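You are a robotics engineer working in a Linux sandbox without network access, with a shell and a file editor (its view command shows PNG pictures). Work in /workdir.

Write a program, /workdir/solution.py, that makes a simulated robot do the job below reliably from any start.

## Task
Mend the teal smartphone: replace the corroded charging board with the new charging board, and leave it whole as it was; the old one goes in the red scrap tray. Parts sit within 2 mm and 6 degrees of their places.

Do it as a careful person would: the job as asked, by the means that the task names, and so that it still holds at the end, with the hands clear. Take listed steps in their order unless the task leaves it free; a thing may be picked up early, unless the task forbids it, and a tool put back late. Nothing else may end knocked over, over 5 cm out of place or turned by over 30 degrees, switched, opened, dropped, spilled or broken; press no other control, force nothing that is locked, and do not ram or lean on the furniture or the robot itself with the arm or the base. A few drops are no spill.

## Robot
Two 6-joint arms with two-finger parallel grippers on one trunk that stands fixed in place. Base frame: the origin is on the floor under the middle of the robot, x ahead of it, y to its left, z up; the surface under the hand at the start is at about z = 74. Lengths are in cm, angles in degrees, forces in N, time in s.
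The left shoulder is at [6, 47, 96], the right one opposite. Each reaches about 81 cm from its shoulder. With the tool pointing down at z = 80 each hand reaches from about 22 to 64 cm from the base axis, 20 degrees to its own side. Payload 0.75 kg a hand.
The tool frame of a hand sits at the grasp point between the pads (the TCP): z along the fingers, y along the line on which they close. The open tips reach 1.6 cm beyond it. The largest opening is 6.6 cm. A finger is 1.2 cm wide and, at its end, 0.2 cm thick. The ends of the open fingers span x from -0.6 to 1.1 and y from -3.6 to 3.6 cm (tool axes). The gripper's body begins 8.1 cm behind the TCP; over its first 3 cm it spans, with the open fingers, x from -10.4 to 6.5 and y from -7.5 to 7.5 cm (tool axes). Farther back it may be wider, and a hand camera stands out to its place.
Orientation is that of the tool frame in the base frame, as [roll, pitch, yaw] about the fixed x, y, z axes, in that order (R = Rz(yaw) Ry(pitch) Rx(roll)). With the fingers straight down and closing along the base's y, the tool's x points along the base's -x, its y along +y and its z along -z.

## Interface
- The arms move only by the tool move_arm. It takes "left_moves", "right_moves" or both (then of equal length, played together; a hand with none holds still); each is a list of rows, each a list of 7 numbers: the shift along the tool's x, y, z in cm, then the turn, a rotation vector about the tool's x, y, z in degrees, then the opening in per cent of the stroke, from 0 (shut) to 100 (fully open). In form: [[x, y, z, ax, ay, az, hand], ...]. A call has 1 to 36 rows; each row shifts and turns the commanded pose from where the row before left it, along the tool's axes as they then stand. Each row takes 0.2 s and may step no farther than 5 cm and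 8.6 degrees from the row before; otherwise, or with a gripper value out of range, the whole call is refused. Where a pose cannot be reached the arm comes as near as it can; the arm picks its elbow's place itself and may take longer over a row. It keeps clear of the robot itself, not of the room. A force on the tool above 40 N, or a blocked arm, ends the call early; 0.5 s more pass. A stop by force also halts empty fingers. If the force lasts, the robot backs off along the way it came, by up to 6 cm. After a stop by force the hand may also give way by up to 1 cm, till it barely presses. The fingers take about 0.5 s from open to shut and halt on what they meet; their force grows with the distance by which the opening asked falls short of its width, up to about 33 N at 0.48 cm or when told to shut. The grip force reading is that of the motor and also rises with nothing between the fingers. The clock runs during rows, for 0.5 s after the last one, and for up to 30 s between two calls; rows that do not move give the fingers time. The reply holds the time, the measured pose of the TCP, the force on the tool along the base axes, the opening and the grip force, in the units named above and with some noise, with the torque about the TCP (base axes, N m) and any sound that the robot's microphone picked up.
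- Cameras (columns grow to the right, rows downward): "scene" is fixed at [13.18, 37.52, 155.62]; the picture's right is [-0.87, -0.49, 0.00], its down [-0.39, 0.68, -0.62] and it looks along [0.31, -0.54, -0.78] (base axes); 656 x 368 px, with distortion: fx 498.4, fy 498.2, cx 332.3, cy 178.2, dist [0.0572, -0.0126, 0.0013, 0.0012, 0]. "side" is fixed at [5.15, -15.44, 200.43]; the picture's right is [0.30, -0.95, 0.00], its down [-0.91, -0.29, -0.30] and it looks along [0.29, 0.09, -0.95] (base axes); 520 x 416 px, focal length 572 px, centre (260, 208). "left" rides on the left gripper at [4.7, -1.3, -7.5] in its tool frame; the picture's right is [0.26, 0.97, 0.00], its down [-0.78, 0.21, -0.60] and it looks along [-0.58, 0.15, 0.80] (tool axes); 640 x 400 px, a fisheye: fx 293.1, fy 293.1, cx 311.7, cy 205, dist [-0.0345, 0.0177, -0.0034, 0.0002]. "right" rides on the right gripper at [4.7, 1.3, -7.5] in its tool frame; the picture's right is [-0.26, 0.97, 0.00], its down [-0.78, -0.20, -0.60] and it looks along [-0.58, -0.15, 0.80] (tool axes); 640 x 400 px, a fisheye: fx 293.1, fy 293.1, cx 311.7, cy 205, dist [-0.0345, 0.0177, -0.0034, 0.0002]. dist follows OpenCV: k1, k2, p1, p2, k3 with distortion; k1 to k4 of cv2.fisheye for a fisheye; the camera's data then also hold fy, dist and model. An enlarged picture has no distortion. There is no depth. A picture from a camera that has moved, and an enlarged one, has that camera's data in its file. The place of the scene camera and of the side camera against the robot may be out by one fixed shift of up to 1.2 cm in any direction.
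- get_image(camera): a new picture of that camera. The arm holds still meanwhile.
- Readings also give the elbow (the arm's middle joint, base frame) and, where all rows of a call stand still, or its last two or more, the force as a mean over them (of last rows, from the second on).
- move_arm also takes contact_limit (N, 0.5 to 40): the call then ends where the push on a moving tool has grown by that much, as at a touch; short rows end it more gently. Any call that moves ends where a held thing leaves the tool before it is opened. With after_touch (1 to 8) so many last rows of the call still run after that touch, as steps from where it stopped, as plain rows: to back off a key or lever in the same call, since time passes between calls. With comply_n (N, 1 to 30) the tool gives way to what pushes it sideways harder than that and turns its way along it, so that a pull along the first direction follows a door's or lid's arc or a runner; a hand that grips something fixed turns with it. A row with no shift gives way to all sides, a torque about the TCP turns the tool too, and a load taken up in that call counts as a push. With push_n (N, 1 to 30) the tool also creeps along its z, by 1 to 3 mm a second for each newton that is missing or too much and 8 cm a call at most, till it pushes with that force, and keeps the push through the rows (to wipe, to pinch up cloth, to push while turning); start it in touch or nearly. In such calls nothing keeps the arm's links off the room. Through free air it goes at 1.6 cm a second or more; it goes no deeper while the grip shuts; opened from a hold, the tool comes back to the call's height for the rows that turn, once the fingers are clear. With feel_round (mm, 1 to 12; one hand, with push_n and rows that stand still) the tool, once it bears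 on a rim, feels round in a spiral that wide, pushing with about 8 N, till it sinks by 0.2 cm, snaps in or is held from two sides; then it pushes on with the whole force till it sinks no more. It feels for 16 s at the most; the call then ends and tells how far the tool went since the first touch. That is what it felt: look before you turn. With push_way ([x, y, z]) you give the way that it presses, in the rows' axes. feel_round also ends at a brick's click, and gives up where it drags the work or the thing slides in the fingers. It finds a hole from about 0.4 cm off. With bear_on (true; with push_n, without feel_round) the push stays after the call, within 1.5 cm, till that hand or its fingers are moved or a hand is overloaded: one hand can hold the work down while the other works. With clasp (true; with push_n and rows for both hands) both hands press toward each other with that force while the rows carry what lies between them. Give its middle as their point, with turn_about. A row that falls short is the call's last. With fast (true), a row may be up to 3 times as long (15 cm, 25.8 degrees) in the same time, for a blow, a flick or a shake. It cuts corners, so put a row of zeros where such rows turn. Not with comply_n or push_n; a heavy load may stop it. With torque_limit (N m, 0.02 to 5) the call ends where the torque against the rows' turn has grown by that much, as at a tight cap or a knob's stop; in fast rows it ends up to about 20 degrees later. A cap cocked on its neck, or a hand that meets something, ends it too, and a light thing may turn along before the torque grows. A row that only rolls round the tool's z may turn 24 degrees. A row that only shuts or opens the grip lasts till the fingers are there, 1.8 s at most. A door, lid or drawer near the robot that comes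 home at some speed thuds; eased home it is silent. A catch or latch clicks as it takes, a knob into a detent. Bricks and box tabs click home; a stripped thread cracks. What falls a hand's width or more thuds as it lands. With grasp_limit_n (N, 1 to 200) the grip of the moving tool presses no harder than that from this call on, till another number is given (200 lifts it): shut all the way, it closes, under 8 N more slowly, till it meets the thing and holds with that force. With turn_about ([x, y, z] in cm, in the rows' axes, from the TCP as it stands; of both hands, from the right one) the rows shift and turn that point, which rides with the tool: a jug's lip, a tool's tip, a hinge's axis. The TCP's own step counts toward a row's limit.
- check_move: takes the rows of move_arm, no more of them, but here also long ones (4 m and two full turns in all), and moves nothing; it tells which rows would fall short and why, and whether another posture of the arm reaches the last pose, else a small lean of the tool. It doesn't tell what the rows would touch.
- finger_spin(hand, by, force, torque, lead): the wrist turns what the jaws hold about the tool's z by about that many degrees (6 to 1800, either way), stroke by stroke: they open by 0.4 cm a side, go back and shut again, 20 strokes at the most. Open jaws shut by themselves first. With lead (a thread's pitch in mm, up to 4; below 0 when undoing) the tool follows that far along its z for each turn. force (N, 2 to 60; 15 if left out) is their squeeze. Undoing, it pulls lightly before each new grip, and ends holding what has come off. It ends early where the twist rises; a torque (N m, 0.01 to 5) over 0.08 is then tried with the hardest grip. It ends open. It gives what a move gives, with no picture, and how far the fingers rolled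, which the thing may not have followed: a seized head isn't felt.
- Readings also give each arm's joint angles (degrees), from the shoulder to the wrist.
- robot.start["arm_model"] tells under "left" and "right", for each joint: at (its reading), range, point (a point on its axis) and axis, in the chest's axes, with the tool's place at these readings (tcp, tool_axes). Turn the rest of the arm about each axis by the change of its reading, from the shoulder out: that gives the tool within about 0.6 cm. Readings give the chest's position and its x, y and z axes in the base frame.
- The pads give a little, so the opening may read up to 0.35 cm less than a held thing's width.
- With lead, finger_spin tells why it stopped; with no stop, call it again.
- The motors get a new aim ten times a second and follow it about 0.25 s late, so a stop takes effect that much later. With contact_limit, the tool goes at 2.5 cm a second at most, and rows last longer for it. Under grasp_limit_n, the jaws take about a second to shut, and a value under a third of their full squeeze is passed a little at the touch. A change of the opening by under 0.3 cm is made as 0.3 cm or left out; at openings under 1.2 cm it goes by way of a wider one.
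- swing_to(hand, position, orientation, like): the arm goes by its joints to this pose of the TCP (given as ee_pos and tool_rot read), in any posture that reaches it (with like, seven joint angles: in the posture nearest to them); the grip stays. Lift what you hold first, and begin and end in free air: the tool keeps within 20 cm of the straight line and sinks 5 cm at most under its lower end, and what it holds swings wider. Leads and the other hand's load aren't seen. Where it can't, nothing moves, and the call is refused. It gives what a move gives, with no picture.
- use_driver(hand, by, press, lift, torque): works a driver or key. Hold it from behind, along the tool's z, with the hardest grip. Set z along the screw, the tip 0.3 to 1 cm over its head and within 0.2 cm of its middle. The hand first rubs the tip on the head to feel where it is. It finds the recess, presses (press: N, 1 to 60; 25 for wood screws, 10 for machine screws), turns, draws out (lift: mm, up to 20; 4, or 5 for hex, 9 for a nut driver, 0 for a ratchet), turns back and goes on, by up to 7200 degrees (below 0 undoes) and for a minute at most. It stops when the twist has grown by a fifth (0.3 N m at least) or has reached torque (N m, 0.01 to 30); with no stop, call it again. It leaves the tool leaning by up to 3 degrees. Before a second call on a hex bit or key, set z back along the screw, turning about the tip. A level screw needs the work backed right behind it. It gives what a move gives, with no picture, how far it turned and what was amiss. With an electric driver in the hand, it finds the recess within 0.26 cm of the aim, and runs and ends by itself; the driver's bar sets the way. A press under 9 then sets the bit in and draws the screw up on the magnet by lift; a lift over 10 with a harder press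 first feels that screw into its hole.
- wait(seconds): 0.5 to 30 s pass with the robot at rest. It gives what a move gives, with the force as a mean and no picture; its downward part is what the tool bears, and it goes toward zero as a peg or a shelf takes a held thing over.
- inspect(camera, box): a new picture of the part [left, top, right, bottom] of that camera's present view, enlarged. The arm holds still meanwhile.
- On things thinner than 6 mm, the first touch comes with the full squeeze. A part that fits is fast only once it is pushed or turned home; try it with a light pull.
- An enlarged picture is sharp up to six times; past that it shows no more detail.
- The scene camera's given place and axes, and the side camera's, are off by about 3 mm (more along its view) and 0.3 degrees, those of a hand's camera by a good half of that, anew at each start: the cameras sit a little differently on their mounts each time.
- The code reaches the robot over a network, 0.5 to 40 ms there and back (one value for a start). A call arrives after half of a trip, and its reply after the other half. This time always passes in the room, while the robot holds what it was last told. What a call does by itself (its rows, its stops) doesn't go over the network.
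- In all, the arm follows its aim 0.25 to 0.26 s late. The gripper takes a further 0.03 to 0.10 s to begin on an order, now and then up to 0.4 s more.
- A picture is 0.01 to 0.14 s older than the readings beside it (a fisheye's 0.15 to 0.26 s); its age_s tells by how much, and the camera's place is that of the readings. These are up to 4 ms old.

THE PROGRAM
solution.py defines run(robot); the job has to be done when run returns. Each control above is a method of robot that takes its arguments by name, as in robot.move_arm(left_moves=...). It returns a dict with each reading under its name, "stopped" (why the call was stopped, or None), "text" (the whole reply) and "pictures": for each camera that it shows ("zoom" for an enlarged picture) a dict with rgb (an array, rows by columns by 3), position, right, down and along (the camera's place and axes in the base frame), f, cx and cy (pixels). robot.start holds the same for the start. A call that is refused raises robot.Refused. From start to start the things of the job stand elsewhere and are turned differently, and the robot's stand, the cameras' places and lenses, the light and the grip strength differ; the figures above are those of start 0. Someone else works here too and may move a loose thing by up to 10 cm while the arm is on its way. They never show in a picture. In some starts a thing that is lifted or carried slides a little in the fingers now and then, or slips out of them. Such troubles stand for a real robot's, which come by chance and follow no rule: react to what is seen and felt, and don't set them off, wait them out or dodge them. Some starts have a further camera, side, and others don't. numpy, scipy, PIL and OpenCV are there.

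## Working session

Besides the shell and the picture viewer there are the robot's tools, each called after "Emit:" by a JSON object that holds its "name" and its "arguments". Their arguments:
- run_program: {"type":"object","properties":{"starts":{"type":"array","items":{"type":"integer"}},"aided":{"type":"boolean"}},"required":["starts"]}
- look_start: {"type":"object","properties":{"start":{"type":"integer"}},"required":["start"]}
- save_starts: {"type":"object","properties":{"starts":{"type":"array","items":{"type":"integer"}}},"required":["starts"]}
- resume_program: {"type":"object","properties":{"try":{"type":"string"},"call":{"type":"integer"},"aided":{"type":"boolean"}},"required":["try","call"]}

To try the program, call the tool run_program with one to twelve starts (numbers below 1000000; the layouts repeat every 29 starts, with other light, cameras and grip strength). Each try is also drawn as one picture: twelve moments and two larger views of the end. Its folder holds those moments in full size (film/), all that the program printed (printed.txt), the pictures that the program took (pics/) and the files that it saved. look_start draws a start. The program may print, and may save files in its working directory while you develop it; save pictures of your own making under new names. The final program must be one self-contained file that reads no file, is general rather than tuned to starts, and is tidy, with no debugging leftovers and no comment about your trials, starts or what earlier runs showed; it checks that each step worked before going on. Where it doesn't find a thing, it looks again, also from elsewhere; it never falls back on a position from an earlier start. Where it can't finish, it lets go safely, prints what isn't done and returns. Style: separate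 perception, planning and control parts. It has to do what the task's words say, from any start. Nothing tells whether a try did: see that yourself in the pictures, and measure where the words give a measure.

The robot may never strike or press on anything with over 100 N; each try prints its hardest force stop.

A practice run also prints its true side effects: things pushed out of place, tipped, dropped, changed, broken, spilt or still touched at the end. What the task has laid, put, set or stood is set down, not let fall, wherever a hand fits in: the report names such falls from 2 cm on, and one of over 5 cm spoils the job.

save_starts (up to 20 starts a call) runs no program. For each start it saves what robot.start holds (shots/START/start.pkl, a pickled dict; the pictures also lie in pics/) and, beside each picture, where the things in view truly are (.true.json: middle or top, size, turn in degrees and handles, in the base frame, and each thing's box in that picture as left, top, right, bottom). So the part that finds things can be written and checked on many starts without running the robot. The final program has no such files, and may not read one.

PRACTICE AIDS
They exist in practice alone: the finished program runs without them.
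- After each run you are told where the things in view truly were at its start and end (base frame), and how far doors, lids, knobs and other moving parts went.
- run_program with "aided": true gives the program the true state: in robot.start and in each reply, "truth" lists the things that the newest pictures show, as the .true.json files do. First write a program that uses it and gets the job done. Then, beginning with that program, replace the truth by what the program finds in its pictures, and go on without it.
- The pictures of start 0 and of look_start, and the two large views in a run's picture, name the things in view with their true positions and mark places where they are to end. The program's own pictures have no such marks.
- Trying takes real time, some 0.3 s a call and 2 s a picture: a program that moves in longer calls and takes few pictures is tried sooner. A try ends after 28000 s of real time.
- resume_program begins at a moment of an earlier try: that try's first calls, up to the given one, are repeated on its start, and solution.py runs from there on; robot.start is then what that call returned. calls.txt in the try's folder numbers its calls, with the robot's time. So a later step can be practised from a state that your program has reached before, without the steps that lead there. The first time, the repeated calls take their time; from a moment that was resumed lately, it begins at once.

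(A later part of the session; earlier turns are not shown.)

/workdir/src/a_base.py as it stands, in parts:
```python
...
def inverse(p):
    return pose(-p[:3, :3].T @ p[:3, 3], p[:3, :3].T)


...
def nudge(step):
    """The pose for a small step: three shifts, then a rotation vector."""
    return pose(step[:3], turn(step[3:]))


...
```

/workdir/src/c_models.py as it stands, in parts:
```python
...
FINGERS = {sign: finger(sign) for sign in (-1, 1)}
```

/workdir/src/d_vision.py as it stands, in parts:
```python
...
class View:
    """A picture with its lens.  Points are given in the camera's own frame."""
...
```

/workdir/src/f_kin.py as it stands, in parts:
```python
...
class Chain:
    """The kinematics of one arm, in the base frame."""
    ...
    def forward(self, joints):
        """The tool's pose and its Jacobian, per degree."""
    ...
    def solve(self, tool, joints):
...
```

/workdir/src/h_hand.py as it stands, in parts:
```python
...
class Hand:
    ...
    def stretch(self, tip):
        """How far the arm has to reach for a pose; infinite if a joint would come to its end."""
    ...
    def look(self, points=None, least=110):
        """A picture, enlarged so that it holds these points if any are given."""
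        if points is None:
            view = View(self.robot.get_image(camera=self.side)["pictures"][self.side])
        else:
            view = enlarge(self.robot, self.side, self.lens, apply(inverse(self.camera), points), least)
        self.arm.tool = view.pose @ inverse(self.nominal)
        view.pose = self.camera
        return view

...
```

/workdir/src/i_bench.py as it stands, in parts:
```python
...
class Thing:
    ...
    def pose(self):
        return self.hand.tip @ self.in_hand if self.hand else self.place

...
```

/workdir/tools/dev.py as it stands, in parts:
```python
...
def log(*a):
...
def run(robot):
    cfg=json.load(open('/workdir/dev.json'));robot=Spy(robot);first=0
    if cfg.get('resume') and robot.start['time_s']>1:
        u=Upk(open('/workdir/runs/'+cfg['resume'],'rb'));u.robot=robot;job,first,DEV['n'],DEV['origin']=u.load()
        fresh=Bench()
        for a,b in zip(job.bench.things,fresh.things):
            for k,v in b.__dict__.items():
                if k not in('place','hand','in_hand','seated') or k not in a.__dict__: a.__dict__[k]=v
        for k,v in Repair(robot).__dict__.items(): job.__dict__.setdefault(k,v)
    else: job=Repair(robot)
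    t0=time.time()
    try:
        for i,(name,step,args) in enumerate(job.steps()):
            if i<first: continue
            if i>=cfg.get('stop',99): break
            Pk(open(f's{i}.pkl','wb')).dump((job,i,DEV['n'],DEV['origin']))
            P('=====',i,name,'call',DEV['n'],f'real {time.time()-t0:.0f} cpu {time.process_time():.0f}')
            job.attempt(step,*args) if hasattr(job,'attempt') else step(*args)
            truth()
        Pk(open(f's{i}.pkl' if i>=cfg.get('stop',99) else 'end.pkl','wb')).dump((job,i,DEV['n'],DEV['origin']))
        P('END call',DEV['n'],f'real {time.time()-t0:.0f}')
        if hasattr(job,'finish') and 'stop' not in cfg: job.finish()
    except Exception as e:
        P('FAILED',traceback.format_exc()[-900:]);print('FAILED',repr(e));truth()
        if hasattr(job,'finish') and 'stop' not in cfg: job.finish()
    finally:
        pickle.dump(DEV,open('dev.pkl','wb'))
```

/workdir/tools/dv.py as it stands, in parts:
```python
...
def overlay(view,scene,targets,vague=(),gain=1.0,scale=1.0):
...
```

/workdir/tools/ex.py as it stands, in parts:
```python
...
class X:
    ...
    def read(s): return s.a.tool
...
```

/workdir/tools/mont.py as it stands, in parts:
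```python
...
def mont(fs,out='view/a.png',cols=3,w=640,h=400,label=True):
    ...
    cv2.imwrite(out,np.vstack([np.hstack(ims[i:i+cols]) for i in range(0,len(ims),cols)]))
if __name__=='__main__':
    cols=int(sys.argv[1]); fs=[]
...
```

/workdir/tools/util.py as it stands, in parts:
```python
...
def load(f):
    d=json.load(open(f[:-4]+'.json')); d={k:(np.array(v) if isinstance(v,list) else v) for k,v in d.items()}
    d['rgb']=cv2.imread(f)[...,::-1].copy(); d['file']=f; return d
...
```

```bash
cd /workdir && tail -n +10 runs/020_start8/out.txt | cut -c1-190
```

```text
3     fit#8 -1 r0.3 0.82/459 [-0.03 -0.1   0.2 ] [-0.1  0.1 -0.1] 0.0s
4     fit#9 HOLDER r1.2 0.89/527 [ 0.27 -0.08 -0.21] [1.8 0.8 2. ] 0.3s
4     fit#10 HOLDER r0.4 0.89/526 [-0.   -0.    0.01] [0.4 0.1 0. ] 0.1s
4     fit#11 TRAY r2.0 0.16/164 [-0.27  0.61  0.01] [ 0.  -0.  -0.1] 0.1s
4     fit#12 TRAY r2.0 0.16/164 [ 0.28 -0.62  0.01] [-0.   0.  -0.2] 0.1s
4     fit#13 TRAY r2.0 0.00/0 [0. 0. 0.] [0. 0. 0.] 0.0s
4     fit#14 TRAY r2.0 0.00/0 [0. 0. 0.] [0. 0. 0.] 0.0s
4     fit#15 TRAY r2.0 0.85/454 [ 0.08  0.09 -0.43] [-0.4  1.1  0.2] 0.1s
4     fit#16 TRAY r2.0 0.85/454 [-0.08 -0.09 -0.43] [ 0.5 -1.1  0.2] 0.1s
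4     fit#17 TRAY r2.0 0.40/416 [-1.37 -1.65  0.02] [-0.1  0.3  5.7] 0.1s
4     fit#18 TRAY r2.0 0.40/416 [1.37 1.65 0.02] [ 0.1 -0.3  5.7] 0.1s
4     fit#19 TRAY r2.0 0.76/315 [ 0.09  0.14 -0.18] [0.6 0.1 0.2] 0.1s
4     fit#20 TRAY r2.0 0.76/315 [-0.09 -0.14 -0.18] [-0.6 -0.1  0.2] 0.1s
4     fit#21 TRAY r2.0 0.44/375 [-1.66 -0.48 -0.03] [ 0.1 -0.  -0. ] 0.1s
4     fit#22 TRAY r2.0 0.44/375 [ 1.66  0.48 -0.03] [-0.1  0.  -0. ] 0.1s
4 survey scrap tray 0.77 [ 5.02 13.55 -0.43] yaw 90.2
4     fit#23 NEW_BOARD r0.8 0.77/462 [-0.02  0.13  0.01] [ 0.1 -0.  -0.1] 0.0s
4     fit#24 NEW_BOARD r0.8 0.30/364 [0.36 0.   0.07] [-0.1 -0.   1.1] 0.0s
4     fit#25 NEW_BOARD r0.8 0.23/327 [-0.28  0.    0.07] [0.1 0.1 1.2] 0.0s
4     fit#26 NEW_BOARD r0.8 0.31/481 [-0.06 -0.06  0.05] [0.1 0.1 4.5] 0.0s
4     fit#27 NEW_BOARD r0.8 0.86/371 [ 0.04 -0.03  0.08] [-0.2 -0.2 -0. ] 0.0s
4     fit#28 NEW_BOARD r0.8 0.71/400 [-0.02  0.14  0.1 ] [0.6 0.1 0. ] 0.0s
4     fit#29 NEW_BOARD r0.8 0.46/431 [ 0.23 -0.39 -0.1 ] [ 0.1 -0.   1.9] 0.0s
4     fit#30 NEW_BOARD r0.8 0.47/384 [ 0.1  -0.17  0.09] [-0.   0.  -3.3] 0.0s
4     fit#31 NEW_BOARD r0.8 0.95/450 [0.11 0.09 0.07] [ 0.2 -0.1  0.1] 0.0s
4     fit#32 NEW_BOARD r0.8 0.60/453 [-0.11 -0.18  0.03] [-0.1  0.   0. ] 0.0s
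4     fit#33 NEW_BOARD r0.8 0.33/402 [ 0.25 -0.08  0.02] [-0.   0.   0.7] 0.0s
4     fit#34 NEW_BOARD r0.8 0.42/417 [ 0.04 -0.23  0.  ] [ 0.   0.1 -3.1] 0.0s
4 survey new board 0.7 [-0.85 12.6  -0.51] yaw -0.0
4 spot back cover [-17.     0.    -0.92] 0.0 [0]
4 spot battery [-12.75   7.75  -1.14] 0.0 [0]
4 spot charging coil [-12.25  -8.    -1.12] 0.0 [0]
4 spot link cable [-19.5   -6.25  -1.15] 0.0 [0]
4 spot connector guard [-18.25   5.75  -1.2 ] 0.0 [0]
4 spot loudspeaker [-17.25   9.25  -1.05] 0.0 [0]
   T frame [0.  0.  0.6] y-90 t0 z0.0 | cover [0.  0.  0.9] y-90 t0 z0.5 | tray [ 4.7 14.  -0.3] y-90 t0 z-1.4
===== 1 take out the back cover call 4 real 33 cpu 23
6     fit#35 HOLDER r0.7 0.86/343 [ 0.17 -0.03  0.09] [ 0.1 -0.1 -0.4] 0.2s
10     fit#36 HOLDER r0.3 0.90/355 [ 0.01 -0.03  0.02] [-0.1 -0.  -0.1] 0.2s
10 pick back cover 1.17 [ 0.01  0.02 -1.22] | r tip [-1.51  0.02  1.87] F [-2. -2.  0.] gap 6.59 off [-0.2  0.4]
12     fit#37 HOLDER r0.3 0.88/363 [-0.01  0.   -0.  ] [-0. -0. -0.] 0.2s
12 pick back cover 1.17 [ 0.01  0.01 -1.22] | r tip [-1.51  0.01  1.87] F [-2. -1.  1.] gap 6.59 off [-0.4  0.3]
16     fit#38 HOLDER r0.3 0.88/337 [ 0.01 -0.03  0.01] [-0.   0.  -0.1] 0.2s
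16 pick back cover 0.0 [-0.07  0.06  0.01] | r tip [-1.43  0.06  0.64] F [3. 2. 1.] gap 6.59 off [-0.4  0.1]
17 grip | r tip [-1.44  0.    0.63] F [-8. -7. -0.] gap 5.7 off [-0.4  0.1]
18   !! ['heard: pop'] None
18 lift 0.4 | r tip [-1.47 -0.03  0.96] F [ 4.  4. -7.] gap 5.7 off [-1.8  0.2]
19 lift 1.0 | r tip [-1.6  -0.12  1.3 ] F [ 0. -1. -9.] gap 5.7 off [-2.1  0.2]
24 set back cover | r tip [-18.32  -0.1   -1.21] F [ 4.  1. 14.] gap 5.7 off [0.9 0.5]
28     fit#39 COVER r0.7 0.97/412 [-0.08 -0.02 -0.04] [-0.3  0.6  0.2] 0.1s
28 lies back cover [-16.96  -0.12  -0.93] 0.13 0.17
   T new [-5.8 12.5 -0.1] y-90 t0 z-0.3 | frame [0.  0.  0.6] y-90 t0 z0.0 | cover [-16.9   0.   -0.9] y-89 t0 z-1.4 | tray [ 4.7 14.  -0.3] y-90 t0 z-1.4 | old [-5.   0.   0.5] y-90 t0 z0.3
===== 2 take out the charging coil call 28 real 77 cpu 24
31     fit#40 HOLDER r0.7 0.86/900 [-0.01  0.01  0.  ] [0.2 0.3 0.1] 0.3s
36     fit#41 HOLDER r0.3 0.88/900 [-0.01  0.02  0.02] [ 0.1 -0.2 -0. ] 0.2s
36 pick charging coil 0.78 [ 0.12 -0.05 -0.72] | r tip [-0.92 -0.05  1.5 ] F [-4. -2. -3.] gap 5.79 off [-1.3  0.1]
38     fit#42 HOLDER r0.3 0.87/900 [-0. -0.  0.] [-0. -0.  0.] 0.2s
38 pick charging coil 0.78 [-0.    0.03 -0.77] | r tip [-0.8   0.03  1.55] F [ 4.  4. -4.] gap 5.79 off [-1.5  0.4]
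42     fit#43 HOLDER r0.3 0.89/900 [ 0.03  0.01 -0.02] [-0.  -0.  -0.1] 0.2s
42 pick charging coil 0.0 [-0.07  0.08 -0.06] | r tip [-0.73  0.08  0.84] F [7. 5. 3.] gap 5.79 off [0.1 0.6]
43 grip | r tip [-0.79  0.03  0.8 ] F [-5. -4.  4.] gap 4.96 off [0.1 0.5]
44 lift 0.4 | r tip [-0.82 -0.08  0.92] F [21. 16. -7.] gap 4.96 off [-2.1  0.3]
45 lift 1.0 | r tip [-0.97 -0.2   1.43] F [-0. -1. -8.] gap 4.96 off [-2.1  0. ]
50 set charging coil | r tip [-12.21  -8.    -1.14] F [ 0.  0. 11.] gap 4.96 off [1.  0.6]
54     fit#44 COIL r0.7 0.86/320 [-0.09  0.01 -0.03] [-0.6  0.5  0.2] 0.1s
54 lies charging coil [-12.31  -7.99  -1.09] 0.16 0.18
   T new [-5.8 12.5 -0.1] y-90 t0 z-0.3 | frame [0.  0.  0.6] y-90 t0 z0.0 | cover [-16.9   0.   -0.9] y-89 t0 z-1.4 | tray [ 4.7 14.  -0.3] y-90 t0 z-1.4 | old [-5.   0.   0.5] y-90 t0 z0.3
===== 3 take out the connector guard call 54 real 111 cpu 25
56     fit#45 HOLDER r0.7 0.81/900 [ 0.01 -0.11 -0.04] [-0.1 -0.2 -0.1] 0.2s
59     fit#46 HOLDER r0.3 0.86/740 [ 0.05 -0.    0.02] [ 0.1 -0.3 -0.1] 0.2s
59 pick connector guard 0.73 [-0.09  0.03 -0.81] | r tip [-4.97 -0.64  1.69] F [3. 2. 6.] gap 2.27 off [0.7 0.3]
61     fit#47 HOLDER r0.3 0.89/732 [-0.02 -0.01  0.02] [-0.   0.2 -0.1] 0.2s
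61 pick connector guard 0.73 [-0.09  0.06 -0.78] | r tip [-4.94 -0.64  1.66] F [4. 2. 3.] gap 2.27 off [0.2 0.3]
63     fit#48 HOLDER r0.3 0.90/718 [ 0.03  0.01 -0.  ] [-0.  -0.5  0. ] 0.2s
63 pick connector guard 0.0 [-0.08  0.09 -0.  ] | r tip [-4.91 -0.63  0.88] F [2. 2. 7.] gap 2.27 off [0.6 0.4]
64 grip | r tip [-5.   -0.51  0.85] F [-8. -6.  7.] gap 1.57 off [0.6 0.4]
65   !! ['heard: pop'] None
65 lift 0.4 | r tip [-5.19 -0.62  0.92] F [ 2.  1. -8.] gap 1.57 off [-2.   0.2]
66 lift 1.0 | r tip [-5.1  -0.56  1.71] F [10.  8. -6.] gap 1.57 off [-1.8  0.1]
71 set connector guard | r tip [-17.98   6.09  -0.44] F [ 3.  4. 23.] gap 1.57 off [1.6 0.8]
75     fit#49 GUARD r0.7 0.45/40 [ 0.64 -0.2  -0.  ] [ 0.   0.  -1.2] 0.0s
FAILED Traceback (most recent call last):
  File "solution.py", line 1361, in run
    job.attempt(step,*args) if hasattr(job,'attempt') else step(*args)
                                                           ~~~~^^^^^^^
  File "solution.py", line 1122, in take_out
    self.set_down(hand, part, spot)
    ~~~~~~~~~~~~~^^^^^^^^^^^^^^^^^^
  File "solution.py", line 1239, in set_down
    raise Trouble(f"the {part.name} is not where it was put")
<run_path>.Trouble: the connector guard is not where it was put

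   T new [-5.8 12.5 -0.1] y-90 t0 z-0.3 | frame [0.  0.  0.6] y-90 t0 z0.0 | cover [-16.    6.9  -0.9] y-90 t0 z-1.4 | tray [ 4.7 14.  -0.3] y-90 t0 z-1.4 | old [-5.   0.   0.5] y-90 t0 z0.3
```

```bash
cd /workdir && cat > tools/pv.py <<'E'
"""pv.py RUN call[:fit] ... : pictures of calls, with the overlay of a fit"""
exec(open('/workdir/tools/dv.py').read())
def pics(d):
    D=pickle.load(open(d+'/dev.pkl','rb'));n0=D['n']-len(D['calls'])
    cs=[n0+i+1 for i,c in enumerate(D['calls']) if c[0] in('inspect','get_image')]
    fs=[f for f in sorted(glob.glob(d+'/pics/*.png'),key=lambda f:int(os.path.basename(f).split('_')[0])) if not os.path.basename(f).startswith('000_')]
    return D,dict(zip(cs,fs[len(fs)-len(cs):]))
def body(n): return FINGERS[n] if n in(-1,1) else globals()[n]
def replay(D,F,k):
    f=D['fits'][k];v=View(load(F[f['call']]));v.pose=f['pose'];L=lambda key:[(body(n),p) for n,p in f[key] if n!='?']
    return v,f,L('movers'),L('others'),L('vague')
def drawn(v,mv,ot,vg,M,gain=1.3):
    c=inverse(v.pose);sc=[(b,c@M@p) for b,p in mv]+[(b,c@p) for b,p in ot+vg]
    return overlay(v,sc,range(len(mv)),vague=list(range(len(mv)+len(ot),len(sc))),gain=gain)
if __name__=='__main__' and len(sys.argv)>2:
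    d=sorted(glob.glob('/workdir/runs/'+sys.argv[1]+'*'))[0];D,F=pics(d);ims=[]
    for a in sys.argv[2:]:
        if a[0]=='f':
            v,f,mv,ot,vg=replay(D,F,int(a[1:]));im=drawn(v,mv,ot,vg,f['motion']);a+=' c%d'%f['call']
        else: im=(255*(cv2.imread(F[int(a)])/255.)**(1/1.3)).astype(np.uint8)
        cv2.putText(im,a,(5,22),0,0.8,(0,255,255),2);ims.append(im)
    n=len(ims);mont(ims,cols=min(n,3) if n<7 else 4,w=600 if n<7 else 450,h=600 if n<7 else 450)
E
python3 tools/pv.py 020 31 42 54 56 63 75
```

```text
(no output)
```

View /workdir/view/a.png

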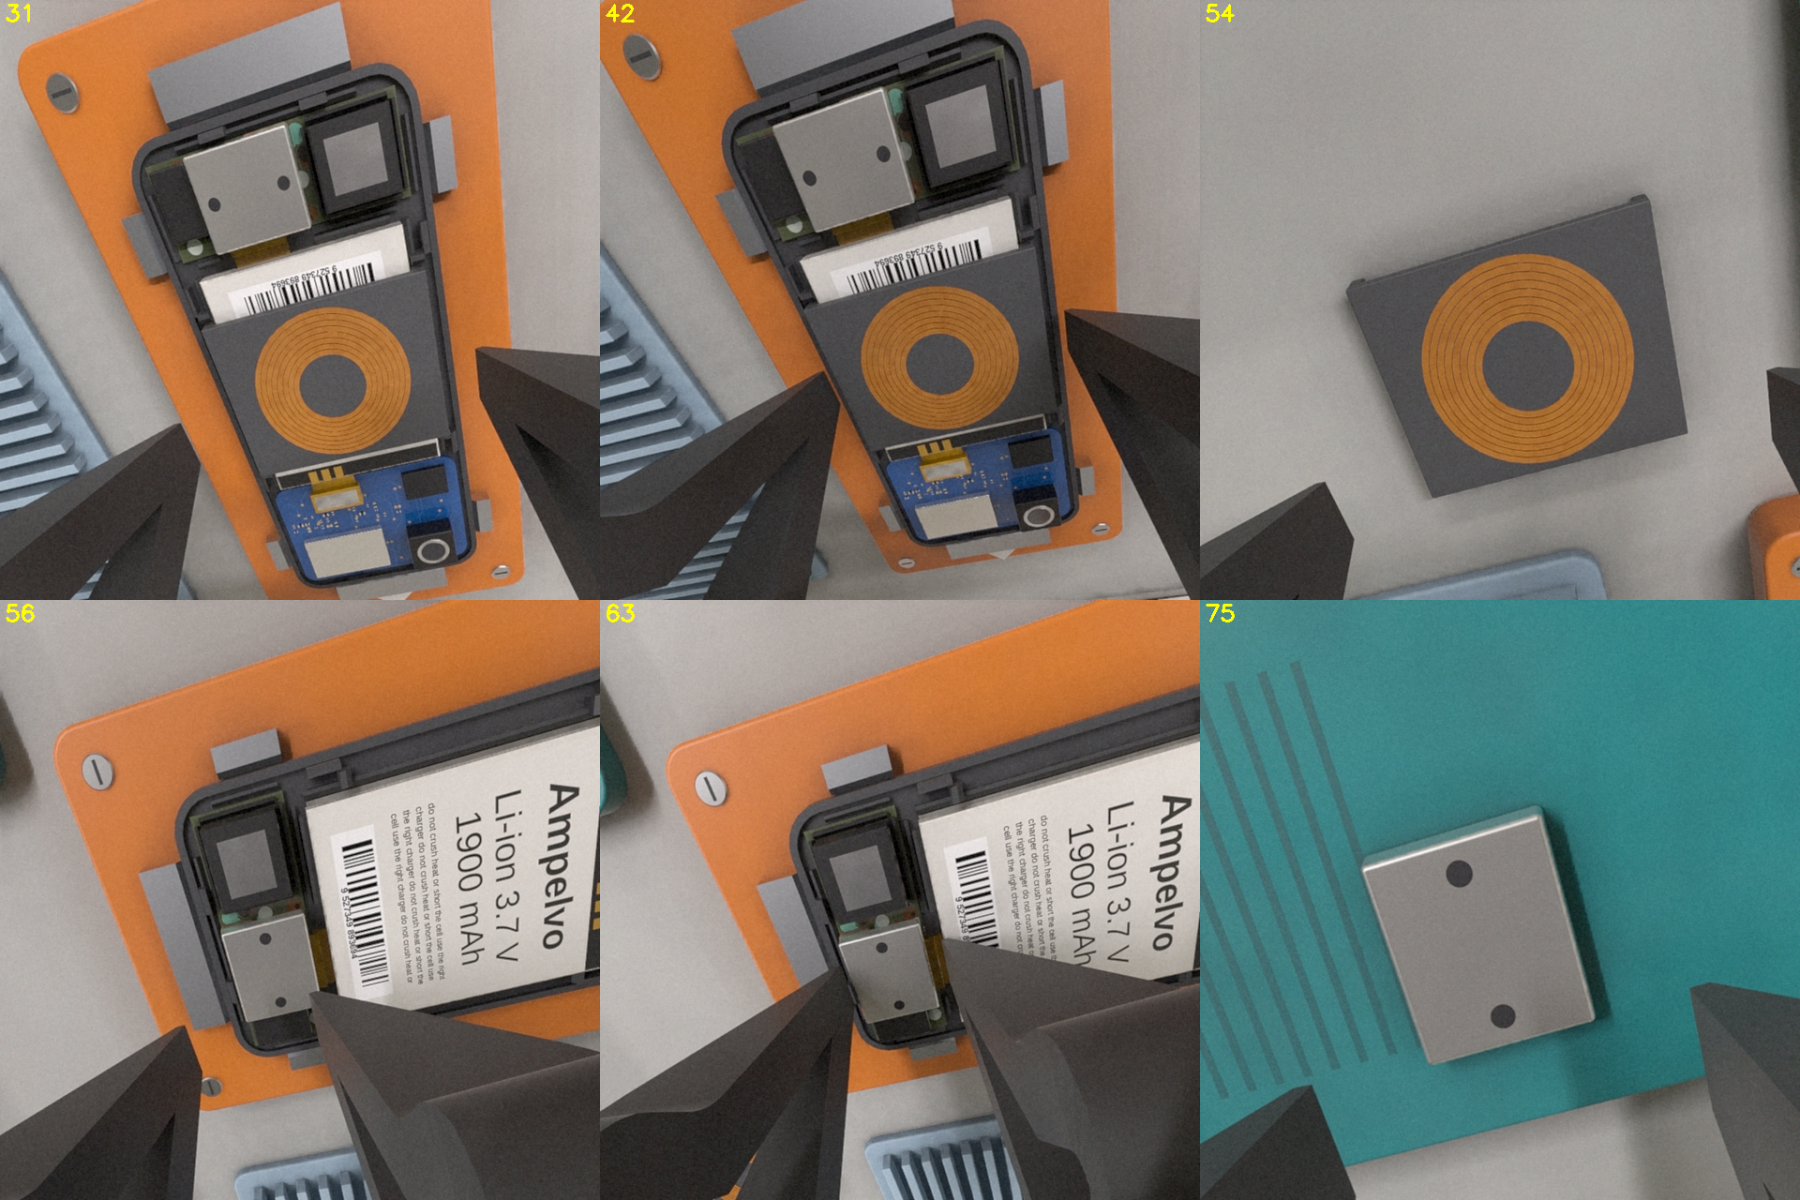

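```bash
cd /workdir && cat > /tmp/a1.py <<'E'
exec(open('tools/dv.py').read())
def trace(st,calls,side):
    c=Chain(st,side);rd=lambda r:pose(r[side+'_ee_pos'],Rotation.from_euler('xyz',r[side+'_tool_rot'],degrees=True).as_matrix())
    aim=rd(st);q=c.solve(aim,np.array(st[side+'_joint angles'])[Chain.LIVE]);qa=q.copy();out=[]
    for n,k,r in calls:
        if n!='move_arm' or side+'_moves' not in k: continue
        A=[qa]
        for row in k[side+'_moves']:
            aim=aim@nudge(np.array(row[:6]))
            if any(row[:6]): A.append(c.solve(aim,A[-1]))
        qa=A[-1];q1=c.solve(rd(r),np.array(r[side+'_joint angles'])[Chain.LIVE])
        T,J=c.forward(q1);tau=np.degrees(J[:3].T@np.array(r[side+'_force']))/100+J[3:].T@np.array(r[side+'_ft_torque'])
        if len(A)>1: out.append(dict(off=qa-q1,dq=q1-q,da=A[-1]-A[-2],rows=len(A)-1,reach=c.stretch(T),z=T[2,3],tau=tau,gap=r[side+'_finger_gap']))
        q=q1
        if r['stopped']: aim=rd(r);qa=q1
    return out
if __name__=='__main__':
  st=pickle.load(open('shots/8/start.pkl','rb'))
  O=trace(st,pickle.load(open('runs/017_start8/log.pkl','rb'))[1],'right')+trace(st,pickle.load(open('runs/020_start8/dev.pkl','rb'))['calls'],'right')
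  off,dq,da,tau=(np.array([o[k] for o in O]) for k in('off','dq','da','tau'));reach=np.array([o['reach'] for o in O]);rows=np.array([o['rows'] for o in O])
  for j in range(6):
    for s in(1,-1):
        m=(s*dq[:,j]>0.1)&(s*da[:,j]>0)
        print(j,s,m.sum(),'off q',np.percentile(off[m,j],[10,25,50,75,90]).round(2),'tau',np.percentile(tau[m,j],[10,50,90]).round(2))
    print('   K',np.polyfit(off[:,j],tau[:,j],1).round(2),np.corrcoef(off[:,j],tau[:,j])[0,1].round(2))
  for s in (1,-1):
    m=(s*dq[:,1]>0.1)&(s*da[:,1]>0);print(np.c_[reach[m],off[m,1],dq[m,1],tau[m,1]][:40].round(1).tolist())
E
python3 /tmp/a1.py
```

```text
0 1 27 off q [-0.04  0.06  0.14  0.26  0.38] tau [-0.5  -0.2   0.15]
0 -1 30 off q [-0.21 -0.19 -0.14 -0.07  0.08] tau [-0.14  0.26  0.95]
   K [-1.59  0.1 ] -0.56
1 1 61 off q [0.23 0.4  0.52 0.64 0.76] tau [-4.13 -2.26  2.18]
1 -1 55 off q [-2.2  -2.13 -1.83 -1.68 -1.46] tau [-0.41  1.82  4.43]
   K [-1.91 -1.33] -0.73
2 1 52 off q [0.29 0.42 0.6  0.79 1.  ] tau [-5.62 -3.24 -1.98]
2 -1 35 off q [-0.48 -0.35 -0.05  0.23  0.39] tau [-0.09  3.93  6.69]
   K [-4.84  0.81] -0.58
3 1 35 off q [0.57 0.71 0.93 1.17 1.59] tau [-0.22 -0.06  0.12]
3 -1 37 off q [0.43 0.54 0.65 0.83 1.09] tau [-0.17  0.06  0.22]
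   K [-0.22  0.18] -0.41
4 1 57 off q [-0.14 -0.07  0.06  0.29  0.47] tau [-2.91 -0.58  3.93]
4 -1 78 off q [-0.75 -0.6  -0.44 -0.19 -0.09] tau [-3.33 -0.51  2.99]
   K [-1.04 -0.55] -0.19
5 1 45 off q [-0.54 -0.35 -0.19 -0.09 -0.  ] tau [-0.09  0.01  0.06]
5 -1 33 off q [-1.01 -0.65 -0.4  -0.23 -0.14] tau [-0.09 -0.02  0.05]
   K [0.03 0.01] 0.17
[[40.8, 0.3, 6.2, -2.5], [54.0, 0.2, 23.5, 2.9], [54.0, 0.6, 4.1, 1.4], [53.9, 0.5, 2.1, -0.9], [53.9, 0.2, 0.4, -0.2], [53.8, 0.4, 0.1, -1.4], [53.8, 0.5, 0.3, -3.5], [53.8, 0.5, 0.1, -3.5], [53.7, 0.2, 0.2, -0.3], [32.8, 0.7, 6.9, -2.1], [32.8, 0.6, 1.0, -2.7], [32.7, 1.2, 0.4, -5.2], [52.8, 0.7, 28.2, 1.9], [54.0, 0.3, 4.3, 2.2], [54.1, 0.4, 0.3, -5.1], [38.0, 0.5, 5.7, -1.7], [38.0, 0.6, 0.5, -1.1], [38.0, 0.6, 0.8, -2.0], [49.9, 0.4, 14.8, 1.5], [49.2, 0.6, 0.8, -3.5], [49.1, 0.5, 0.3, -2.5], [48.7, 0.6, 0.3, -2.3], [41.2, 0.4, 5.4, -3.2], [41.1, 0.3, 0.9, -2.8], [41.1, 0.8, 0.3, -5.6], [56.6, 0.6, 24.3, 3.1], [51.0, 0.5, 7.1, 2.2], [51.3, 0.7, 2.7, 1.9], [51.3, 0.5, 0.4, 2.1], [51.0, 0.6, 0.2, -3.4], [45.2, 0.7, 5.0, -2.1], [45.2, 0.5, 0.9, -2.4], [45.2, 0.8, 0.5, -3.0], [53.1, 0.4, 12.0, 2.6], [53.6, 0.2, 2.6, 2.3], [53.6, 0.5, 0.2, -3.3], [53.5, 0.7, 0.2, -4.1], [44.0, 4.1, 1.0, -12.7], [43.5, 0.7, 3.8, -2.9], [43.4, 1.4, 0.4, -4.6]]
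[[53.9, -2.3, -0.2, 3.9], [53.9, -2.2, -0.2, 2.7], [53.7, -2.1, -0.2, 3.0], [53.8, -2.4, -1.4, 4.6], [53.8, -1.9, -1.8, 2.9], [33.6, -1.5, -31.9, 0.3], [32.7, -1.2, -5.6, 1.6], [53.9, -1.3, -0.3, 2.2], [53.8, -1.7, -0.2, -1.4], [53.8, -2.3, -1.1, 5.1], [53.9, -2.2, -1.1, 3.0], [38.4, -1.6, -25.4, 0.2], [38.0, -1.9, -4.3, 2.8], [49.0, -1.7, -0.1, 0.3], [48.9, -1.5, -0.2, -0.3], [48.8, -1.8, -0.2, 1.2], [48.8, -1.7, -0.5, 2.8], [48.8, -1.7, -2.1, 4.1], [49.0, -1.9, -1.8, 4.5], [41.6, -1.8, -9.9, 0.2], [41.1, -1.5, -4.5, 1.3], [51.2, -1.8, -12.0, -0.7], [47.1, -1.6, -6.4, -0.2], [51.3, -1.9, -0.3, -0.4], [51.0, -1.8, -0.5, -0.3], [51.0, -2.2, -1.6, 4.3], [51.2, -2.2, -1.5, 4.8], [45.4, -1.5, -9.4, 0.3], [45.3, -1.9, -3.4, 4.0], [53.4, -0.3, -1.4, -3.5], [53.4, -0.9, -1.1, -2.9], [53.6, -2.1, -1.2, 3.6], [53.6, -2.2, -1.0, 5.1], [44.2, -2.0, -14.1, 0.2], [43.4, -1.8, -3.5, 0.8], [51.1, -1.9, -15.3, -0.4], [47.2, -1.8, -5.7, -0.2], [52.5, -1.8, -0.3, 2.5], [52.5, -2.1, -0.3, 4.1], [52.7, -2.4, -0.6, 4.6]]
```

```bash
cd /workdir && ls && wc -l src/*.py tools/*.py && cat src/a_base.py src/b_solid.py src/c_models.py
```

```text
dev.json
pics
runs
shots
solution.py
src
start0
tools
view
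   61 src/a_base.py
   91 src/b_solid.py
   60 src/c_models.py
  310 src/d_vision.py
   57 src/f_kin.py
   72 src/g_arm.py
  114 src/h_hand.py
  127 src/i_bench.py
   93 src/j_plan.py
  308 src/k_repair.py
   77 tools/dev.py
   83 tools/dv.py
   88 tools/ex.py
   31 tools/lib0.py
   80 tools/lib1.py
   15 tools/mont.py
   18 tools/ov.py
   24 tools/plot.py
   22 tools/pv.py
   27 tools/util.py
 1758 total
"""Mend the teal smartphone: swap its corroded charging board for the new one.

The file has four parts: shapes (what things look like), perception (where they are),
control (moving the soft arms) and planning (the steps of the repair and their checks).
Lengths are in cm and angles in degrees.  Poses are 4 x 4 matrices.
"""
import cv2
import numpy as np
from scipy.ndimage import maximum_filter1d
from scipy.spatial import ConvexHull
from scipy.spatial.transform import Rotation


class Trouble(Exception):
    """A step could not be done."""


def turn(vector):
    return Rotation.from_rotvec(vector, degrees=True).as_matrix()


def turn_of(matrix):
    return Rotation.from_matrix(matrix).as_rotvec(degrees=True)


def pose(position=(0, 0, 0), rotation=None, yaw=0.0):
    result = np.eye(4)
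    result[:3, :3] = turn([0, 0, yaw]) if rotation is None else rotation
    result[:3, 3] = position
    return result


def inverse(p):
    return pose(-p[:3, :3].T @ p[:3, 3], p[:3, :3].T)


def apply(p, points):
    return np.asarray(points, float) @ p[:3, :3].T + p[:3, 3]


def nudge(step):
    """The pose for a small step: three shifts, then a rotation vector."""
    return pose(step[:3], turn(step[3:]))


def step_of(p):
    return np.r_[p[:3, 3], turn_of(p[:3, :3])]


def yaw_of(p):
    return float(np.degrees(np.arctan2(p[1, 0], p[0, 0])))


def tilt_of(p):
    return float(np.degrees(np.arccos(np.clip(p[2, 2], -1, 1))))


def wrap(angle, period=360.0):
    return (angle + period / 2) % period - period / 2


# ----------------------------------------------------------------------------- shapes

class Solid:
    """A convex solid of one colour, with the edges by which it can be found."""

    def __init__(self, corners, colour, edges=(), side=None):
        planes = ConvexHull(corners).equations
        self.planes = planes[np.unique(planes.round(5), axis=0, return_index=True)[1]]
        self.corners = np.asarray(corners, float)
        self.colour = np.array(colour, float)
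        self.side = 0.7 * self.colour if side is None else np.array(side, float)
        self.edges = list(edges)


def prism(outline, z0, z1, colour, side=None, sharp=True):
    low = np.c_[outline, np.full(len(outline), z0)]
    top = np.c_[outline, np.full(len(outline), z1)]
    rings = [top, low] if z1 - z0 > 0.08 else [top]
    edges = [(ring[i - 1], ring[i]) for ring in rings for i in range(len(ring))]
    return Solid(np.r_[low, top], colour, edges if sharp else (), side)


def rounded(x0, x1, y0, y1, radius):
    corners = np.array([(x1, y1), (x0, y1), (x0, y0), (x1, y0)], float)
    if not radius:
        return corners
    signs = np.array([(1, 1), (-1, 1), (-1, -1), (1, -1)])
    return np.array([c - radius * s + radius * np.array([np.cos(a), np.sin(a)])
                     for k, (c, s) in enumerate(zip(corners, signs))
                     for a in np.radians(90 * k + np.arange(0, 91, 22.5))])


def box(x0, x1, y0, y1, z0, z1, colour, radius=0.0, **options):
    return prism(rounded(x0, x1, y0, y1, radius), z0, z1, colour, **options)


def wall(length, width, radius, thickness, z0, z1, colour, **options):
    """A closed wall with rounded corners about the origin, as a list of solids."""
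    outer, inner = (rounded(d - length / 2, length / 2 - d, d - width / 2, width / 2 - d, radius - d)
                    for d in (0, thickness))
    pieces = [prism(np.array([outer[i - 1], outer[i], inner[i], inner[i - 1]]), z0, z1, colour, **options)
              for i in range(len(outer))]
    for piece in pieces:
        piece.edges = piece.edges[1::2]
    return pieces


def disc(x, y, radius, z0, z1, colour, **options):
    angles = np.radians(np.arange(0, 360, 18))
    return prism(np.c_[x + radius * np.cos(angles), y + radius * np.sin(angles)], z0, z1, colour, **options)


class Body:
    """A rigid thing made of solids."""

    def __init__(self, solids, spacing=0.1):
        self.solids = solids
        self.corners = np.concatenate([s.corners for s in solids])
        self.low, self.high = self.corners.min(0), self.corners.max(0)
        self.middle = (self.low + self.high) / 2
        self.middles = np.array([(s.corners.min(0) + s.corners.max(0)) / 2 for s in solids])
        self.radii = np.array([np.linalg.norm(s.corners - m, axis=1).max() for s, m in zip(solids, self.middles)])
        points, tangents = [np.zeros((0, 3))], [np.zeros((0, 3))]
        for solid in solids:
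            for a, b in solid.edges:
                length = np.linalg.norm(b - a)
                count = max(1, int(length / spacing))
                points.append(a + np.outer((np.arange(count) + 0.5) / count, b - a))
                tangents.append(np.tile((b - a) / length, (count, 1)))
        self.points, self.tangents = np.concatenate(points), np.concatenate(tangents)

    def cast(self, origin, rays):
        """How far each unit ray goes till it meets the body, and the colour there."""
        depth, colour = np.full(len(rays), np.inf), np.zeros((len(rays), 3))
        offsets = self.middles - origin
        near = (offsets ** 2).sum(1)[:, None] - (offsets @ rays.T) ** 2 < self.radii[:, None] ** 2
        for solid, candidates in zip(self.solids, near):
            index = np.flatnonzero(candidates)
            if not len(index):
                continue
            rate = rays[index] @ solid.planes[:, :3].T
            reach = -(solid.planes[:, :3] @ origin + solid.planes[:, 3]) / np.where(rate == 0, 1e-12, rate)
            entries = np.where(rate < 0, reach, -np.inf)
            enter, leave = entries.max(1), np.where(rate >= 0, reach, np.inf).min(1)
            hit = (enter < leave) & (enter > 0) & (enter < depth[index])
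            on_top = solid.planes[entries[hit].argmax(1), 2] > 0.5
            depth[index[hit]] = enter[hit]
            colour[index[hit]] = np.where(on_top[:, None], solid.colour, solid.side)
        return depth, colour


BENCH = -1.4
BENCH_GREY = np.array([140.0, 138.0, 135.0])
ORANGE, TEAL, STEEL, BLACK = (175, 82, 28), (35, 100, 100), (150, 150, 150), (25, 25, 25)
DARK, SLATE, BLUE, AMBER, COPPER = (40, 40, 43), (52, 52, 54), (20, 50, 115), (130, 90, 10), (135, 75, 22)
PAD_GREY, STOP_GREY, WHITE, FINGER_GREY = (88, 84, 78), (95, 95, 97), (180, 175, 170), (35, 33, 32)
GOLD, PAD_BLUE, RED = (130, 90, 25), (116, 133, 150), (125, 22, 22)

HOLDER = Body(
    [box(-8.2, 8.2, -4.39, 4.39, -1.4, 0, ORANGE, radius=0.58)]
    + [disc(x, y, 0.29, 0, 0.1, (120, 118, 115)) for x in (-7.42, 7.42) for y in (-3.61, 3.61)]
    + [box(x - 0.6, x + 0.6, y - 0.2, y + 0.2, 0, 0.44, STOP_GREY, side=(45, 45, 45))
       for x in (-4.6, 4.6) for y in (-3.24, 3.24)]
    + [box(x - 0.4, x + 0.4, -1.8, 1.8, 0, 0.44, STOP_GREY, side=(45, 45, 45)) for x in (-6.85, 6.85)])
COVER = Body([box(-6.3, 6.3, -2.9, 2.9, 0.46, 1.38, TEAL, radius=0.78, side=(50, 75, 75)),
              disc(4.97, 1.55, 0.7, 1.38, 1.42, BLACK), box(4.67, 5.29, 0.09, 0.5, 1.38, 1.39, WHITE)])
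FRAME = Body([box(-6.2, 6.2, -2.8, 2.8, 0, 0.3, (30, 30, 32), radius=0.68, sharp=False)]
             + wall(12.6, 5.8, 0.78, 0.15, 0, 0.5, DARK, side=BLACK)
             + [box(2.25, 5.92, -2.6, 2.6, 0.3, 0.47, BLUE, radius=0.4), box(4.1, 5.61, -2.2, 0.2, 0.47, 0.7, STEEL),
                box(2.4, 3.3, 1.1, 2.3, 0.47, 0.65, BLACK), box(4.3, 5.6, 0.91, 2.19, 0.47, 1.13, BLACK),
                disc(4.97, 1.55, 0.47, 1.13, 1.14, STEEL), disc(4.97, 1.55, 0.36, 1.13, 1.145, BLACK),
                box(-3.7, 1.9, -0.15, 2.2, 0.3, 0.4, PAD_GREY), box(-3.7, 1.9, -2.2, -1.45, 0.3, 0.4, PAD_GREY)])
COIL = Body([box(-2.8, 1.2, -2.5, 2.5, 0.6, 1.15, SLATE), disc(-0.8, 0, 1.845, 1.15, 1.16, COPPER),
             disc(-0.8, 0, 0.8, 1.15, 1.165, SLATE)])
BATTERY = Body([box(-3.7, 1.9, -2.2, 2.2, 0.4, 0.9, WHITE), box(1.45, 1.86, -2.16, 2.16, 0.9, 0.91, BLACK)])
GUARD = Body([box(-5.85, -4.15, -1.55, 0.45, 0.8, 1.2, STEEL)]
             + [disc(-5, y, 0.12, 1.2, 1.205, BLACK) for y in (-1.25, 0.15)])
SPEAKER = Body([box(-5.7, -4.3, 0.8, 2.3, 0.45, 1.14, BLACK), box(-5.45, -4.55, 1.05, 2.05, 1.14, 1.15, (120, 120, 120))])
CABLE = Body([box(-4.0, 2.1, -1.4, -0.2, 0.3, 0.38, AMBER)]
             + [solid for x in (-4.55, 2.65) for solid in (box(x - 0.35, x + 0.35, -1.5, -0.1, 0.5, 0.8, AMBER),
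                                                           box(x - 0.24, x + 0.24, -1.4, -0.2, 0.78, 0.81, STOP_GREY))]
             + [box(x - 0.15, x + 0.15, -1.4, -0.2, 0.45, 0.55, AMBER, sharp=False) for x in (-4.05, 2.15)])
PAD = Body([box(-7.2, -2.8, -3.8, 3.8, -0.8, -0.6, PAD_BLUE, radius=0.4), box(-6.0, -4.0, -1.75, 1.75, -0.6, 0.3, PAD_BLUE)])
TRAY = Body([box(-6.0, 6.0, -4.25, 4.25, -1.4, -1.0, RED, radius=0.7, sharp=False)]
            + wall(12.5, 9.0, 0.9, 0.3, -1.4, 0.8, RED, side=RED))


def board(colour, shell):
    socket = [(-5.865, -5.725, 0.775, 2.325), (-4.275, -4.135, 0.775, 2.325),
              (-5.725, -4.275, 0.635, 0.775), (-5.725, -4.275, 2.325, 2.465)]
    return Body([box(-5.9, -4.1, -2.5, 2.5, 0.3, 0.45, colour), box(-5.79, -4.52, -2.39, -1.66, 0.45, 0.78, BLACK),
                 box(-5.9, -5.18, -0.44, 0.44, 0.45, 0.74, shell, radius=0.1), box(-4.8, -4.3, -1.4, -0.2, 0.44, 0.46, GOLD)]
                + [box(*piece, 0.45, 0.55, BLACK) for piece in socket])


def finger(sign):
    """One finger in the tool frame, with the gripping edge of its tip at y = 0."""
    blade = np.array([(0.89, 0, 1.6), (0.89, 0.18, 1.6), (-0.1, 0, 1.57), (-0.1, 0.18, 1.57),
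                      (1.88, 0.53, -3.4), (1.88, 2.41, -3.4), (-1.88, 0.5, -3.4), (-1.88, 2.41, -3.4)]) * [1, sign, 1]
    edges = [(blade[a], blade[b]) for a, b in ((0, 1), (0, 2), (1, 5), (2, 6), (0, 4))]
    profile = [(1.9 + 1.1 * np.cos(a), -5.3 + 1.1 * np.sin(a)) for a in np.radians(range(0, 360, 30))]
    profile += [(1.9, -3.4), (-1.9, -3.4), (-2.6, -5.5), (-2.6, -8.0), (2.6, -8.0)]
    knuckle = np.array([(x, sign * y, z) for x, z in profile for y in (0.55, 3.0)])
    return Body([Solid(blade, FINGER_GREY, edges, FINGER_GREY), Solid(knuckle, FINGER_GREY, (), FINGER_GREY)], 0.04)


PHONE_IN_HOLDER = Body(HOLDER.solids + FRAME.solids[:21] + COVER.solids)
OLD_BOARD, NEW_BOARD = board((50, 58, 30), (110, 85, 65)), board(BLUE, STEEL)
FINGERS = {sign: finger(sign) for sign in (-1, 1)}
```

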